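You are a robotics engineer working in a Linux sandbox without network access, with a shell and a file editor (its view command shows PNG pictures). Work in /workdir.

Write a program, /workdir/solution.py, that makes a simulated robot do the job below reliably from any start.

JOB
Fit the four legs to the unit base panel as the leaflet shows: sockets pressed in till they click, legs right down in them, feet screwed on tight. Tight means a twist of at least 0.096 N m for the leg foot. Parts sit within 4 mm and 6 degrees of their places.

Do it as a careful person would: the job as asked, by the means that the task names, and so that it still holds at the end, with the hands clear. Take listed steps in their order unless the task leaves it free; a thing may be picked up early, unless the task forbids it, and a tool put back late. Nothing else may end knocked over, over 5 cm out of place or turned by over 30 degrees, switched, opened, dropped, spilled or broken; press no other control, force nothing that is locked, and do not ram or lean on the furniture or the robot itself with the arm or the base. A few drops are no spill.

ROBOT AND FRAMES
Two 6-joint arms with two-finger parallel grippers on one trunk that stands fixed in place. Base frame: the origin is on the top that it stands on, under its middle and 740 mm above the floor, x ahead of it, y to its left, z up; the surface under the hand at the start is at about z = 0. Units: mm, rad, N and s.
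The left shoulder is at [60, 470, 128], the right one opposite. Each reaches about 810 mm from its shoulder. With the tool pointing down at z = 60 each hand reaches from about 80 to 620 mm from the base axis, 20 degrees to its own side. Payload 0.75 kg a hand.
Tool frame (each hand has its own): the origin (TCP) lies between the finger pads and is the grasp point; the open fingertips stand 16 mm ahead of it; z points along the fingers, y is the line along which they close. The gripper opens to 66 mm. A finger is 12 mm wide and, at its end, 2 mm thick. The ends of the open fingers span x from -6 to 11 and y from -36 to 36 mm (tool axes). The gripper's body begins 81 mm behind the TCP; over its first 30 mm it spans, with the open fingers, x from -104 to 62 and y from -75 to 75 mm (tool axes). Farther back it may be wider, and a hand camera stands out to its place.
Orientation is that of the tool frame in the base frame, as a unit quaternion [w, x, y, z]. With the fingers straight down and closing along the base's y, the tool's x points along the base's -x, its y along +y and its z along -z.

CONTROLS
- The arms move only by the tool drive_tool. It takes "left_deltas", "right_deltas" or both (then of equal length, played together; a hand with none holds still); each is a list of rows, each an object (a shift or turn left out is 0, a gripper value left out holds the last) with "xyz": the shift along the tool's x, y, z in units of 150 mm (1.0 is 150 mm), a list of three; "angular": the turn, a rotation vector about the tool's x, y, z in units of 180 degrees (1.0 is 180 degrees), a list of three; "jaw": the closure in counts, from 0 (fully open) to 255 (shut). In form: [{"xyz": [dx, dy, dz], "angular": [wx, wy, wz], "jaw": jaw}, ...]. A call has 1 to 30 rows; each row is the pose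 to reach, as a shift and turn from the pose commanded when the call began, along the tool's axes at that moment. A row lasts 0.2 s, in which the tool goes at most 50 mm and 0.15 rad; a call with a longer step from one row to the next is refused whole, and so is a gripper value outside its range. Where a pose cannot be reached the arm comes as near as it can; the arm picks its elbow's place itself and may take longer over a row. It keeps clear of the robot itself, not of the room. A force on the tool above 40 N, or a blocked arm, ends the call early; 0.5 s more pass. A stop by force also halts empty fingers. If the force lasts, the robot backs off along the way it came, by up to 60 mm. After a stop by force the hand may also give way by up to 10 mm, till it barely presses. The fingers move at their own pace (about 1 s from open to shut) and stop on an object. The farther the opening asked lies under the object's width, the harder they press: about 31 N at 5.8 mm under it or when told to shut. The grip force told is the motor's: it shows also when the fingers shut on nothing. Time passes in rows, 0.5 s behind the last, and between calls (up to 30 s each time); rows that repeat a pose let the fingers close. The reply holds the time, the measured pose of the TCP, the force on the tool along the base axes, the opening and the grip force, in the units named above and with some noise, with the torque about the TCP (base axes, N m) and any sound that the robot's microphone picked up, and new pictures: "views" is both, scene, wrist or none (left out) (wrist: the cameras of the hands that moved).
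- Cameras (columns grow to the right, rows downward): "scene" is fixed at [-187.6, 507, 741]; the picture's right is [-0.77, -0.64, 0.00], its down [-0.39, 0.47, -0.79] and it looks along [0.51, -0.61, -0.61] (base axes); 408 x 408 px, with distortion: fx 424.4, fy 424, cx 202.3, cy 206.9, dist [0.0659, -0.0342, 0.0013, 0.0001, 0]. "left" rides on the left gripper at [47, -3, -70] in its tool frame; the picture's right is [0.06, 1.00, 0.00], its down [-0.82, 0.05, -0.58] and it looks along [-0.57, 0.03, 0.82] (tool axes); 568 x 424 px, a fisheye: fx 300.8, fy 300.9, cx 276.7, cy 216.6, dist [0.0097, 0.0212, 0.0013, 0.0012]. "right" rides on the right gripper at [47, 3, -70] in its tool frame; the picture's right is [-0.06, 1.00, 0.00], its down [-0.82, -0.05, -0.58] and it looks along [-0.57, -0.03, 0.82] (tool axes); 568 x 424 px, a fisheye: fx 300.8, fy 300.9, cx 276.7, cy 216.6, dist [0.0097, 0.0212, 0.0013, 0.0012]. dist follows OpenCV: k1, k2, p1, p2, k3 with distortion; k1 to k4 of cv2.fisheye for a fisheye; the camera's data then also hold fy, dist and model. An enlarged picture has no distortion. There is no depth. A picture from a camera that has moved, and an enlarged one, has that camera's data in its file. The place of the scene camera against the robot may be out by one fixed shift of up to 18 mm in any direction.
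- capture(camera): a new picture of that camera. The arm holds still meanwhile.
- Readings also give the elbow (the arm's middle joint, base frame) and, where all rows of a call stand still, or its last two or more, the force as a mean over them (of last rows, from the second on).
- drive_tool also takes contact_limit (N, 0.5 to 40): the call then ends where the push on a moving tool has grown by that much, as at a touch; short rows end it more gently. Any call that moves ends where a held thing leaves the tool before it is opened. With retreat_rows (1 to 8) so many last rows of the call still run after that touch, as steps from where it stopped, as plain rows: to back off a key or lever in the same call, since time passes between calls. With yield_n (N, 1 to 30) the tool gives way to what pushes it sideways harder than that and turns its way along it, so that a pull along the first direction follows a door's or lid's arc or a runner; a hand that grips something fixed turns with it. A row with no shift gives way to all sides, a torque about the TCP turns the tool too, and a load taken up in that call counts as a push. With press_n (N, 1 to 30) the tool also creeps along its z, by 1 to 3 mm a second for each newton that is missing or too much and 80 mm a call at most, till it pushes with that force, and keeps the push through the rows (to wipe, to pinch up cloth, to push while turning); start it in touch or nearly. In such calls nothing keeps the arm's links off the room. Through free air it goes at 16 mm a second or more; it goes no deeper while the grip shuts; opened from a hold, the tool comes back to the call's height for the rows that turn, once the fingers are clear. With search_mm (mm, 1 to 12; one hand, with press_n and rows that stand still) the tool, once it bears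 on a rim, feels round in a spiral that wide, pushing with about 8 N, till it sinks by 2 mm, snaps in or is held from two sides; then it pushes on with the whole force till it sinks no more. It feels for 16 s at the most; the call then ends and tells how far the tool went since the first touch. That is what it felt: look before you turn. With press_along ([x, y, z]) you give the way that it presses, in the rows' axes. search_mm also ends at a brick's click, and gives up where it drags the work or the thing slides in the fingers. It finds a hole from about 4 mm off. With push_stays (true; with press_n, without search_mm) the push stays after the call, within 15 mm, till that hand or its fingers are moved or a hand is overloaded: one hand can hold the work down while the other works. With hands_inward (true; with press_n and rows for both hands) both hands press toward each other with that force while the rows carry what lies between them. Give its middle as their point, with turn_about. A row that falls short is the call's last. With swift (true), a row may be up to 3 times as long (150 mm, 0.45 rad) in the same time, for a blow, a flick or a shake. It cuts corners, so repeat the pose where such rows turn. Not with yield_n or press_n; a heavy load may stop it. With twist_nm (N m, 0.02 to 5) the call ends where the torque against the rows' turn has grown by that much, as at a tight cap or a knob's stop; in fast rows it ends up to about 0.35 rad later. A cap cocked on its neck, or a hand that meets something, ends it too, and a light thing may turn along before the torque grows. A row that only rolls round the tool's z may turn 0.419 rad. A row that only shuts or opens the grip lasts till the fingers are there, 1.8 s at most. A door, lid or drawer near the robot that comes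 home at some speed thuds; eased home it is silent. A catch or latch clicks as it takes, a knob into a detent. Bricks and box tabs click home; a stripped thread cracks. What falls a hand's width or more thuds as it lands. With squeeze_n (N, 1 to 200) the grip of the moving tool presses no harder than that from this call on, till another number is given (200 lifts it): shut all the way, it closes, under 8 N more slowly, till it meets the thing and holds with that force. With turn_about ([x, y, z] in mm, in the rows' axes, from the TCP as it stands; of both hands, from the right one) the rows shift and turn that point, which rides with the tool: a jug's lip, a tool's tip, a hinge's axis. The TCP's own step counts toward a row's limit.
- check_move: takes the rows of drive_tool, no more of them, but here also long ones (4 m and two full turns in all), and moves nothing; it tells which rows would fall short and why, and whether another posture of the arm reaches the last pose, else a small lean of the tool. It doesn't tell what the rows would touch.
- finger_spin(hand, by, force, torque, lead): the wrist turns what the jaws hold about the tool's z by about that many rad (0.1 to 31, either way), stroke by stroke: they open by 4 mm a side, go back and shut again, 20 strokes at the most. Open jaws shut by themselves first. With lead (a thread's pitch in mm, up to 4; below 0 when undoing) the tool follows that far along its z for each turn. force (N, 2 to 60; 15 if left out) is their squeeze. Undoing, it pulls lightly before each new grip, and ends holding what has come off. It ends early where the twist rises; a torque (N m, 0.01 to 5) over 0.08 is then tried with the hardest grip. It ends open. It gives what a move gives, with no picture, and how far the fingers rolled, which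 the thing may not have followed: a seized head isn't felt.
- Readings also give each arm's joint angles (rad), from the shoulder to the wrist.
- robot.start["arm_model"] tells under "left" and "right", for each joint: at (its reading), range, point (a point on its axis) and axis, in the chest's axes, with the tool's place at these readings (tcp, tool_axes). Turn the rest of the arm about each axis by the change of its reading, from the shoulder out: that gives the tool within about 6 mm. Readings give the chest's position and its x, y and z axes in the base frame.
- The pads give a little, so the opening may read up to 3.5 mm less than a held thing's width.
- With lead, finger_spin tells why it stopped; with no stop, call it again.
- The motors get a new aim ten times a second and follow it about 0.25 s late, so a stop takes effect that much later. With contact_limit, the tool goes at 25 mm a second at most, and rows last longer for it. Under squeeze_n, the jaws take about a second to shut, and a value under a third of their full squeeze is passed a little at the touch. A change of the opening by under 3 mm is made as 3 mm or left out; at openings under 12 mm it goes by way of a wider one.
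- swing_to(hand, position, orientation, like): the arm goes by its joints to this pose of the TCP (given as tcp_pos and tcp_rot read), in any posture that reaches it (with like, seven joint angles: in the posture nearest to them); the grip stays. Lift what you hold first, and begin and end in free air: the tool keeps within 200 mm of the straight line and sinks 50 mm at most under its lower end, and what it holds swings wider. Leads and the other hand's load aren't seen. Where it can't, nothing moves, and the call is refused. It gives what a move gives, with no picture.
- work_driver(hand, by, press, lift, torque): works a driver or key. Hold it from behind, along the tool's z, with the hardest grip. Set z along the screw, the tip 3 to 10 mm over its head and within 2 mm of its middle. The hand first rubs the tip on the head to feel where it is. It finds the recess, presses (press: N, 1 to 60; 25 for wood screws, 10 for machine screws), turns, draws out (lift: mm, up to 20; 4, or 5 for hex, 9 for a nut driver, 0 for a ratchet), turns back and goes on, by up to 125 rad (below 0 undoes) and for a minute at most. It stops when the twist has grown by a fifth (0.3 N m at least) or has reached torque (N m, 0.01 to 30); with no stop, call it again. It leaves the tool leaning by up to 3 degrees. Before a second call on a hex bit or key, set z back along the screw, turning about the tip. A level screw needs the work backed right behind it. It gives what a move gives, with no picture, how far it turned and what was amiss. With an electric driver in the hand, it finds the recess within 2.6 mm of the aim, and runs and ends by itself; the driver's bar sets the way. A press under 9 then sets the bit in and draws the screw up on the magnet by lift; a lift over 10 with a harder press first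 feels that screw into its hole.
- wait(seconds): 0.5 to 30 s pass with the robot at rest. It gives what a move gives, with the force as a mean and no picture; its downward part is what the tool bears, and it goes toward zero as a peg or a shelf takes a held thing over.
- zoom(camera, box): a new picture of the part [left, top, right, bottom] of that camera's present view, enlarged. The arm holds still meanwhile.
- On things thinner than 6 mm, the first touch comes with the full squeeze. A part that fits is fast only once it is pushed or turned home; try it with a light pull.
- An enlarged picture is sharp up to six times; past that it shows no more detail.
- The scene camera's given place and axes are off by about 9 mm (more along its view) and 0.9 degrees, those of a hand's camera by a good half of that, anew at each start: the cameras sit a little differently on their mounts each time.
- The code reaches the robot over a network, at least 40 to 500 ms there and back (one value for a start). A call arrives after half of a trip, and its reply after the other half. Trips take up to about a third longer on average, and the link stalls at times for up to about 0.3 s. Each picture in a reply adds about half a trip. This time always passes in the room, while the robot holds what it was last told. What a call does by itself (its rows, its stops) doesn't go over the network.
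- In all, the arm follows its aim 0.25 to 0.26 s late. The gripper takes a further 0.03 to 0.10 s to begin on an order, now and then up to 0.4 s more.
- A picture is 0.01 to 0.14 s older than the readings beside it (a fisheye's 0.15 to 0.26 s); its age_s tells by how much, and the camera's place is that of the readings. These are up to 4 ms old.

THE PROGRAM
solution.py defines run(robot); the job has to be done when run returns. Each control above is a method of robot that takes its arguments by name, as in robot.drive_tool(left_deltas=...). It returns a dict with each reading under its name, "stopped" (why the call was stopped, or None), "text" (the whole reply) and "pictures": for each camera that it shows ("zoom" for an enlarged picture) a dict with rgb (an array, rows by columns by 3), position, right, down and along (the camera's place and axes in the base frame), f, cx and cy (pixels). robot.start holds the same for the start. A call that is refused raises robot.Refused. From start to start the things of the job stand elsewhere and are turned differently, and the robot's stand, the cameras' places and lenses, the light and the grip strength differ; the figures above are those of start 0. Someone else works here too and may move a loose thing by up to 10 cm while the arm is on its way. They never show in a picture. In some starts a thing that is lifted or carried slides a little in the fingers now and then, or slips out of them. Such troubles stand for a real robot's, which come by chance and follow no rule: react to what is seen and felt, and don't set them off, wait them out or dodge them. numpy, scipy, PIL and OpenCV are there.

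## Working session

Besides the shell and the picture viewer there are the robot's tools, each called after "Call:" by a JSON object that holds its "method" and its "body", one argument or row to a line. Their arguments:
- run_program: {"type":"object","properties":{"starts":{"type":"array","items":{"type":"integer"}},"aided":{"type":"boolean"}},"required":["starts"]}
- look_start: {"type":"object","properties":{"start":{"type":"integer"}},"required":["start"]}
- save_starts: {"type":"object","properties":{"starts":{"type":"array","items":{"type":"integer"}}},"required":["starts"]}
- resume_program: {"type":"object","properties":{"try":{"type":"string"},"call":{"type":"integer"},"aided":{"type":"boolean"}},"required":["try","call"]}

Start 0 reads:
t: 0.0
left_tcp_pos: [395.9, 470.1, 204.5]
left_tcp_rot: [-0.004, 0.002, 1.0, 0.001]
left_wrist_force: [0.0, -0.2, 0.1]
left_moment: [0.0, 0.03, -0.01]
left_width: 66.0
left_finger_force: 0.1
left_joint angles: [0.0, -0.068, 0.0, 1.73, -0.002, 1.491, -0.003]
left_elbow: [99.2, 469.9, 431.1]
right_tcp_pos: [265.7, -323.7, 342.4]
right_tcp_rot: [-0.003, 0.0, 1.0, -0.003]
right_wrist_force: [1.5, 0.1, 0.8]
right_moment: [0.04, -0.03, -0.02]
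right_width: 66.0
right_finger_force: 0.0
right_joint angles: [0.62, -0.279, 0.0, 1.477, 0.0, 1.951, 0.618]
right_elbow: [38.9, -485.0, 433.0]
chest position: [-0.1, 0.0, 128.1]
chest axes: [[1.0, 0.0, 0.0], [0.0, 1.0, 0.0], [0.0, 0.0, 1.0]]
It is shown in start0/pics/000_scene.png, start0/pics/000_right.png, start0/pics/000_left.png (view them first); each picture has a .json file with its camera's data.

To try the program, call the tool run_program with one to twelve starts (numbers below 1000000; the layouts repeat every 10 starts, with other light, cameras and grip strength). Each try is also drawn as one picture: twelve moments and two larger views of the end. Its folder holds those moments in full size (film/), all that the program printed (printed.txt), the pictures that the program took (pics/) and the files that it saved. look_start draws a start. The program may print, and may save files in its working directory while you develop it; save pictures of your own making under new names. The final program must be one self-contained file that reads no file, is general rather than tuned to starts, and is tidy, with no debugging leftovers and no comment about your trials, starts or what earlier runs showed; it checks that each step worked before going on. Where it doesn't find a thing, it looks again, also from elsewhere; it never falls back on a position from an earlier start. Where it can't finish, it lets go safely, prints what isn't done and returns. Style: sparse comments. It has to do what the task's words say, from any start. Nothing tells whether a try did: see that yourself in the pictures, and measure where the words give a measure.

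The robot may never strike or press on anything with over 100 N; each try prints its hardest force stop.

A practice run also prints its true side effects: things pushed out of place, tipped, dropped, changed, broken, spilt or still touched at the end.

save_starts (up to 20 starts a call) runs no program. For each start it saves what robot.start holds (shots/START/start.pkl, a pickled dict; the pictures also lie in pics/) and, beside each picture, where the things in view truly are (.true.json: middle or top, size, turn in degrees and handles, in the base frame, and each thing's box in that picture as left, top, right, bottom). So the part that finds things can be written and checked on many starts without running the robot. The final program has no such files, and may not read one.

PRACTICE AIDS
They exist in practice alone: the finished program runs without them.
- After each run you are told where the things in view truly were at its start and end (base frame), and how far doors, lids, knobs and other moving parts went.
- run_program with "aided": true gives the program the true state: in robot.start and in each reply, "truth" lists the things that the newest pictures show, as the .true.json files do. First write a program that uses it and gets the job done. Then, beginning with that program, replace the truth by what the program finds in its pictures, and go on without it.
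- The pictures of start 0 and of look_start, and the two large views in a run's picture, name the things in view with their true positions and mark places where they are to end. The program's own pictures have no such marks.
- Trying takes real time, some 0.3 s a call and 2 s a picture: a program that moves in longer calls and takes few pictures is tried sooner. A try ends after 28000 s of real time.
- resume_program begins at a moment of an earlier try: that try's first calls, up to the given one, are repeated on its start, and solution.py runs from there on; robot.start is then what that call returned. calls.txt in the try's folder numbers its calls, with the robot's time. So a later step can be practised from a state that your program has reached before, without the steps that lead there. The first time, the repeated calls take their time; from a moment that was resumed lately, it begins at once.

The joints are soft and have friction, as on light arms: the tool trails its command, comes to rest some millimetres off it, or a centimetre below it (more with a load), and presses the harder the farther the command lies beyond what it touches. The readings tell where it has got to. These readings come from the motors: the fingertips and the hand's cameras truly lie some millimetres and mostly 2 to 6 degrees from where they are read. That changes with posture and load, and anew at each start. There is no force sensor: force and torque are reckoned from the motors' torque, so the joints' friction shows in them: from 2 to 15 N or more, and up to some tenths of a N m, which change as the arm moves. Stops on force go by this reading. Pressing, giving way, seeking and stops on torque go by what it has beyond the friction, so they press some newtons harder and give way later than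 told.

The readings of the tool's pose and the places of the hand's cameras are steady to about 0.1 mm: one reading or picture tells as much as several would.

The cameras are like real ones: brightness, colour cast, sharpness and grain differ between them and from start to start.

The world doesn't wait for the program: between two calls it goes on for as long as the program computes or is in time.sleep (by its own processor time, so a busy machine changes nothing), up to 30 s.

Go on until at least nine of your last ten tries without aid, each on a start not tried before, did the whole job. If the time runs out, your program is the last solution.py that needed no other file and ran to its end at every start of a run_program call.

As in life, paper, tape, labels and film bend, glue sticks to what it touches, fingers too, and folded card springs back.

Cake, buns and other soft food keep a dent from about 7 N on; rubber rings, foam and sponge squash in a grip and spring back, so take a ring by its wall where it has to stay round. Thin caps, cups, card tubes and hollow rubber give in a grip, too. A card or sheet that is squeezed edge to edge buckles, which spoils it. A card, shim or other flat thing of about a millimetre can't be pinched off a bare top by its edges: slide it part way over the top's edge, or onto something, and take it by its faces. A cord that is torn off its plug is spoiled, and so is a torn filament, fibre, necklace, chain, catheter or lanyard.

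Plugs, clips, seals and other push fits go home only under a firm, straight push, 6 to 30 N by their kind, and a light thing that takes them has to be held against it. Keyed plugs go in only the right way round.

```bash
cd /workdir; ls -laR . | head -50; cat start0/pics/*.json; nproc; free -g; python3 -c "import cv2, numpy, scipy; print(cv2.__version__, numpy.__version__, scipy.__version__)"
```

```text
.:
total 16
drwxr-xr-x  4 agent agent 4096 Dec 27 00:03 .
drwxr-xr-x 22 root  root  4096 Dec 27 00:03 ..
drwxr-xr-x  2 agent agent 4096 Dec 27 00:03 pics
drwxr-xr-x  3 agent agent 4096 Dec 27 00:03 start0

./pics:
total 8
drwxr-xr-x 2 agent agent 4096 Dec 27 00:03 .
drwxr-xr-x 4 agent agent 4096 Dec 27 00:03 ..

./start0:
total 12
drwxr-xr-x 3 agent agent 4096 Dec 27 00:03 .
drwxr-xr-x 4 agent agent 4096 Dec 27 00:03 ..
drwxr-xr-x 2 agent agent 4096 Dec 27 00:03 pics

./start0/pics:
total 876
drwxr-xr-x 2 agent agent   4096 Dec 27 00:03 .
drwxr-xr-x 3 agent agent   4096 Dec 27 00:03 ..
-rw-r--r-- 1 agent agent    270 Jan  1  1970 000_left.json
-rw-r--r-- 1 agent agent 304821 Jan  1  1970 000_left.png
-rw-r--r-- 1 agent agent    272 Jan  1  1970 000_right.json
-rw-r--r-- 1 agent agent 317169 Jan  1  1970 000_right.png
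-rw-r--r-- 1 agent agent    275 Jan  1  1970 000_scene.json
-rw-r--r-- 1 agent agent 247701 Jan  1  1970 000_scene.png
{"position": [348.1, 468.2, 274.9], "right": [-0.0538, 0.9986, 0.0026], "down": [0.8214, 0.0427, 0.5688], "along": [0.5678, 0.0327, -0.8224], "f": 300.8, "cx": 276.7, "cy": 216.6, "fy": 300.9, "dist": [0.0097, 0.0212, 0.0013, 0.0012], "model": "fisheye", "age_s": 0.182}{"position": [219.5, -319.4, 412.4], "right": [0.061, 0.9981, -0.0049], "down": [0.8195, -0.0472, 0.5712], "along": [0.5699, -0.0389, -0.8209], "f": 300.8, "cx": 276.7, "cy": 216.6, "fy": 300.9, "dist": [0.0097, 0.0212, 0.0013, 0.0012], "model": "fisheye", "age_s": 0.195}{"position": [-187.6, 507.0, 741.0], "right": [-0.7694, -0.6388, 0.0], "down": [-0.3876, 0.4668, -0.7949], "along": [0.5078, -0.6116, -0.6067], "f": 424.4, "cx": 202.3, "cy": 206.9, "fy": 424.0, "dist": [0.0659, -0.0342, 0.0013, 0.0001, 0], "model": "radial", "age_s": 0.081}2
               total        used        free      shared  buff/cache   available
Mem:               3           0           3           0           0           3
Swap:              0           0           0
4.12.0 2.3.5 1.16.1
```

View /workdir/start0/pics/000_scene.png

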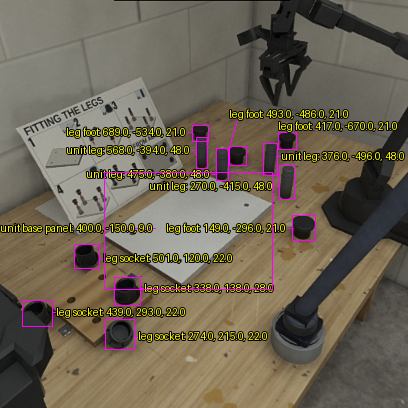

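View /workdir/start0/pics/000_right.png

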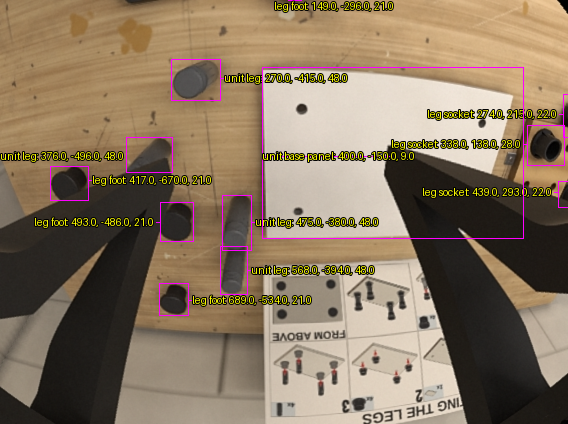

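View /workdir/start0/pics/000_left.png

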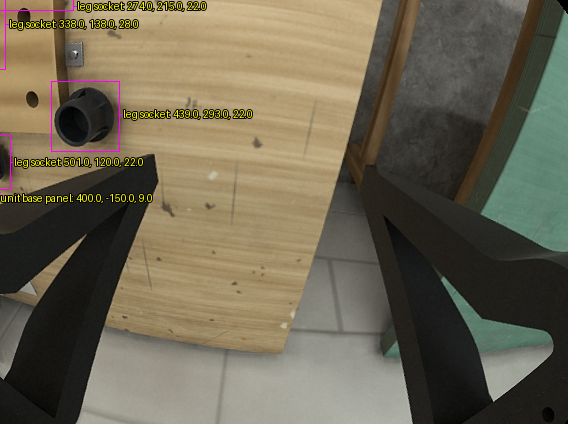

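Call:
{"method": "save_starts", "body": {
  "starts": [0,1,2,3,4,5,6,7,8,9,10,11,12,13,14,15,16,17,18,19]
}}

```text
shots/0: start.pkl, pics/000_scene.true.json, pics/000_right.true.json, pics/000_left.true.json
shots/1: start.pkl, pics/000_scene.true.json, pics/000_right.true.json, pics/000_left.true.json
shots/2: start.pkl, pics/000_scene.true.json, pics/000_right.true.json, pics/000_left.true.json
shots/3: start.pkl, pics/000_scene.true.json, pics/000_right.true.json, pics/000_left.true.json
shots/4: start.pkl, pics/000_scene.true.json, pics/000_right.true.json, pics/000_left.true.json
shots/5: start.pkl, pics/000_scene.true.json, pics/000_right.true.json, pics/000_left.true.json
shots/6: start.pkl, pics/000_scene.true.json, pics/000_right.true.json, pics/000_left.true.json
shots/7: start.pkl, pics/000_scene.true.json, pics/000_right.true.json, pics/000_left.true.json
shots/8: start.pkl, pics/000_scene.true.json, pics/000_right.true.json, pics/000_left.true.json
shots/9: start.pkl, pics/000_scene.true.json, pics/000_right.true.json, pics/000_left.true.json
shots/10: start.pkl, pics/000_scene.true.json, pics/000_right.true.json, pics/000_left.true.json
shots/11: start.pkl, pics/000_scene.true.json, pics/000_right.true.json, pics/000_left.true.json
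shots/12: start.pkl, pics/000_scene.true.json, pics/000_right.true.json, pics/000_left.true.json
shots/13: start.pkl, pics/000_scene.true.json, pics/000_right.true.json, pics/000_left.true.json
shots/14: start.pkl, pics/000_scene.true.json, pics/000_right.true.json, pics/000_left.true.json
shots/15: start.pkl, pics/000_scene.true.json, pics/000_right.true.json, pics/000_left.true.json
shots/16: start.pkl, pics/000_scene.true.json, pics/000_right.true.json, pics/000_left.true.json
shots/17: start.pkl, pics/000_scene.true.json, pics/000_right.true.json, pics/000_left.true.json
shots/18: start.pkl, pics/000_scene.true.json, pics/000_right.true.json, pics/000_left.true.json
shots/19: start.pkl, pics/000_scene.true.json, pics/000_right.true.json, pics/000_left.true.json
```

```bash
cd /workdir; ls shots/0/pics; cat shots/0/pics/000_scene.true.json; python3 -c "
import pickle
d=pickle.load(open('shots/0/start.pkl','rb'))
for k,v in d.items():
    if k=='pictures':
        for c,p in v.items(): print(c,{a:(b if a!='rgb' else b.shape) for a,b in p.items()})
    else: print(k,':',v)
"
```

```text
000_left.json
000_left.png
000_left.true.json
000_right.json
000_right.png
000_right.true.json
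000_scene.json
000_scene.png
000_scene.true.json
{"time_s": 0.0, "things": [{"name": "unit leg", "centre": [376.0, -496.0, 48.0], "size": [34.0, 34.0, 96.0], "yaw": 143.0, "tilt": 0, "foot_top_z": [0.0, 96.0], "box": [263, 143, 277, 175]}, {"name": "unit leg", "centre": [270.0, -415.0, 48.0], "size": [34.0, 34.0, 96.0], "yaw": -88.0, "tilt": 0, "foot_top_z": [0.0, 96.0], "box": [279, 165, 294, 199]}, {"name": "unit leg", "centre": [475.0, -380.0, 48.0], "size": [34.0, 34.0, 96.0], "yaw": -103.0, "tilt": 0, "foot_top_z": [0.0, 96.0], "box": [216, 148, 228, 180]}, {"name": "unit leg", "centre": [568.0, -394.0, 48.0], "size": [34.0, 34.0, 96.0], "yaw": -180.0, "tilt": 0, "foot_top_z": [0.0, 96.0], "box": [196, 137, 207, 168]}, {"name": "leg socket", "centre": [439.0, 293.0, 22.0], "size": [56.0, 56.0, 44.0], "yaw": 123.0, "tilt": 0, "foot_top_z": [0.0, 44.0], "box": [22, 300, 52, 326]}, {"name": "leg foot", "centre": [417.0, -670.0, 21.0], "size": [56.0, 56.0, 41.0], "yaw": -141.0, "tilt": 0, "foot_top_z": [0.0, 41.0], "box": [278, 132, 296, 149]}, {"name": "leg socket", "centre": [501.0, 120.0, 22.0], "size": [56.0, 56.0, 44.0], "yaw": 113.0, "tilt": 0, "foot_top_z": [0.0, 44.0], "box": [74, 244, 99, 268]}, {"name": "leg foot", "centre": [149.0, -296.0, 21.0], "size": [56.0, 56.0, 41.0], "yaw": -32.0, "tilt": 0, "foot_top_z": [0.0, 41.0], "box": [292, 215, 315, 240]}, {"name": "leg socket", "centre": [274.0, 215.0, 22.0], "size": [56.0, 56.0, 44.0], "yaw": -89.0, "tilt": 29, "foot_top_z": [-13.0, 57.0], "box": [105, 319, 134, 349]}, {"name": "leg foot", "centre": [493.0, -486.0, 21.0], "size": [56.0, 56.0, 41.0], "yaw": -34.0, "tilt": 0, "foot_top_z": [0.0, 41.0], "box": [229, 146, 246, 165]}, {"name": "leg socket", "centre": [338.0, 138.0, 28.0], "size": [56.0, 56.0, 44.0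], "yaw": -90.0, "tilt": 0, "foot_top_z": [6.0, 50.0], "box": [114, 277, 140, 305]}, {"name": "leg foot", "centre": [689.0, -534.0, 21.0], "size": [56.0, 56.0, 41.0], "yaw": 80.0, "tilt": 0, "foot_top_z": [0.0, 41.0], "box": [192, 125, 208, 141]}, {"name": "unit base panel", "centre": [400.0, -150.0, 9.0], "size": [380.0, 264.0, 18.0], "yaw": -90.0, "tilt": 0, "foot_top_z": [0.0, 18.0], "box": [104, 172, 272, 289]}]}stopped : None
text : t: 0.0
left_tcp_pos: [395.9, 470.1, 204.5]
left_tcp_rot: [-0.004, 0.002, 1.0, 0.001]
left_wrist_force: [0.0, -0.2, 0.1]
left_moment: [0.0, 0.03, -0.01]
left_width: 66.0
left_finger_force: 0.1
left_joint angles: [0.0, -0.068, 0.0, 1.73, -0.002, 1.491, -0.003]
left_elbow: [99.2, 469.9, 431.1]
right_tcp_pos: [265.7, -323.7, 342.4]
right_tcp_rot: [-0.003, 0.0, 1.0, -0.003]
right_wrist_force: [1.5, 0.1, 0.8]
right_moment: [0.04, -0.03, -0.02]
right_width: 66.0
right_finger_force: 0.0
right_joint angles: [0.62, -0.279, 0.0, 1.477, 0.0, 1.951, 0.618]
right_elbow: [38.9, -485.0, 433.0]
chest position: [-0.1, 0.0, 128.1]
chest axes: [[1.0, 0.0, 0.0], [0.0, 1.0, 0.0], [0.0, 0.0, 1.0]]
t : 0.0
left_tcp_pos : [395.9, 470.1, 204.5]
left_tcp_rot : [-0.004, 0.002, 1.0, 0.001]
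left_wrist_force : [0.0, -0.2, 0.1]
left_moment : [0.0, 0.03, -0.01]
left_width : 66.0
left_finger_force : 0.1
left_joint angles : [0.0, -0.068, 0.0, 1.73, -0.002, 1.491, -0.003]
left_elbow : [99.2, 469.9, 431.1]
right_tcp_pos : [265.7, -323.7, 342.4]
right_tcp_rot : [-0.003, 0.0, 1.0, -0.003]
right_wrist_force : [1.5, 0.1, 0.8]
right_moment : [0.04, -0.03, -0.02]
right_width : 66.0
right_finger_force : 0.0
right_joint angles : [0.62, -0.279, 0.0, 1.477, 0.0, 1.951, 0.618]
right_elbow : [38.9, -485.0, 433.0]
chest position : [-0.1, 0.0, 128.1]
chest axes : [[1.0, 0.0, 0.0], [0.0, 1.0, 0.0], [0.0, 0.0, 1.0]]
scene {'position': array([-187.6,  507. ,  741. ]), 'right': array([-0.7694, -0.6388,  0.    ]), 'down': array([-0.3876,  0.4668, -0.7949]), 'along': array([ 0.5078, -0.6116, -0.6067]), 'f': 424.4, 'cx': 202.3, 'cy': 206.9, 'fy': 424.0, 'dist': array([ 0.0659, -0.0342,  0.0013,  0.0001,  0.    ]), 'model': 'radial', 'age_s': 0.081, 'rgb': (408, 408, 3)}
right {'position': array([ 219.5, -319.4,  412.4]), 'right': array([ 0.061 ,  0.9981, -0.0049]), 'down': array([ 0.8195, -0.0472,  0.5712]), 'along': array([ 0.5699, -0.0389, -0.8209]), 'f': 300.8, 'cx': 276.7, 'cy': 216.6, 'fy': 300.9, 'dist': array([0.0097, 0.0212, 0.0013, 0.0012]), 'model': 'fisheye', 'age_s': 0.195, 'rgb': (424, 568, 3)}
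left {'position': array([348.1, 468.2, 274.9]), 'right': array([-0.0538,  0.9986,  0.0026]), 'down': array([0.8214, 0.0427, 0.5688]), 'along': array([ 0.5678,  0.0327, -0.8224]), 'f': 300.8, 'cx': 276.7, 'cy': 216.6, 'fy': 300.9, 'dist': array([0.0097, 0.0212, 0.0013, 0.0012]), 'model': 'fisheye', 'age_s': 0.182, 'rgb': (424, 568, 3)}
arm_model : {'left': {'at': [0.0007, -0.06877, 0.0, 1.72945, -0.00192, 1.48981, -0.00419], 'range': [[-3.05433, 3.05433], [-1.81514, 1.22173], [0.0, 0.0], [0.03491, 3.10669], [-3.05433, 3.05433], [-1.8326, 2.19911], [-3.05433, 3.05433]], 'point': [[60.0, 470.0, -48.0], [60.0, 470.0, 0.0], [60.0, 470.0, 0.0], [98.8, 470.0, 303.4], [298.0, 469.8, 285.5], [397.6, 469.8, 276.5], [396.6, 470.0, 171.7]], 'axis': [[0.0, 0.0, -1.0], [0.0007, 1.0, 0.0], [0.0, 0.0, 0.0], [0.0007, 1.0, 0.0], [-0.996, 0.0007, 0.0898], [0.0009, 1.0, 0.0019], [0.0089, -0.0019, 1.0]], 'slides': [False, False, False, False, False, False, False], 'tcp': [395.9, 470.1, 76.7], 'tool_axes': [[-1.0, 0.0042, 0.0082], [0.0043, 1.0, 0.0019], [-0.0082, 0.0019, -1.0]]}, 'right': {'at': [0.61924, -0.2789, 0.0, 1.47637, -0.00052, 1.95163, 0.6175], 'range': [[-3.05433, 3.05433], [-1.81514, 1.22173], [0.0, 0.0], [0.03491, 3.10669], [-3.05433, 3.05433], [-1.8326, 2.19911], [-3.05433, 3.05433]], 'point': [[60.0, -470.0, -48.0], [60.0, -470.0, 0.0], [60.0, -470.0, 0.0], [39.4, -484.7, 304.8], [191.0, -376.6, 377.8], [266.8, -322.6, 414.2], [266.2, -323.1, 309.5]], 'axis': [[0.0, 0.0, 1.0], [-0.5805, 0.8143, 0.0], [0.0, 0.0, 0.0], [-0.5805, 0.8143, 0.0], [0.7582, 0.5405, 0.3646], [-0.5803, 0.8144, -0.0006], [-0.0058, -0.0049, -1.0]], 'slides': [False, False, False, False, False, False, False], 'tcp': [265.8, -323.5, 214.5], 'tool_axes': [[-1.0, -0.0007, 0.005], [-0.0007, 1.0, -0.0049], [-0.005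, -0.0049, -1.0]]}}
```

```bash
cd /workdir; mkdir -p v; python3 -c "
import cv2,numpy as np
for nm,rng in (('a',range(0,4)),('b',range(4,8)),('c',range(8,12))):
    rows=[]
    for s in rng:
        ims=[cv2.imread(f'shots/{s}/pics/000_{c}.png') for c in ('scene','right','left')]
        print(s,[i.shape for i in ims])
        ims=[cv2.resize(i,(int(i.shape[1]*424/i.shape[0]),424)) for i in ims]
        r=np.hstack(ims); rows.append(r)
    w=max(r.shape[1] for r in rows)
    cv2.imwrite(f'v/m{nm}.png',np.vstack([np.pad(r,((0,0),(0,w-r.shape[1]),(0,0))) for r in rows]))
"
```

```text
0 [(408, 408, 3), (424, 568, 3), (424, 568, 3)]
1 [(408, 408, 3), (424, 568, 3), (424, 568, 3)]
2 [(408, 408, 3), (424, 568, 3), (424, 568, 3)]
3 [(408, 408, 3), (424, 568, 3), (424, 568, 3)]
4 [(408, 408, 3), (424, 568, 3), (424, 568, 3)]
5 [(408, 408, 3), (424, 568, 3), (424, 568, 3)]
6 [(408, 408, 3), (424, 568, 3), (424, 568, 3)]
7 [(408, 408, 3), (424, 568, 3), (424, 568, 3)]
8 [(408, 408, 3), (424, 568, 3), (424, 568, 3)]
9 [(408, 408, 3), (424, 568, 3), (424, 568, 3)]
10 [(408, 408, 3), (424, 568, 3), (424, 568, 3)]
11 [(408, 408, 3), (424, 568, 3), (424, 568, 3)]
```

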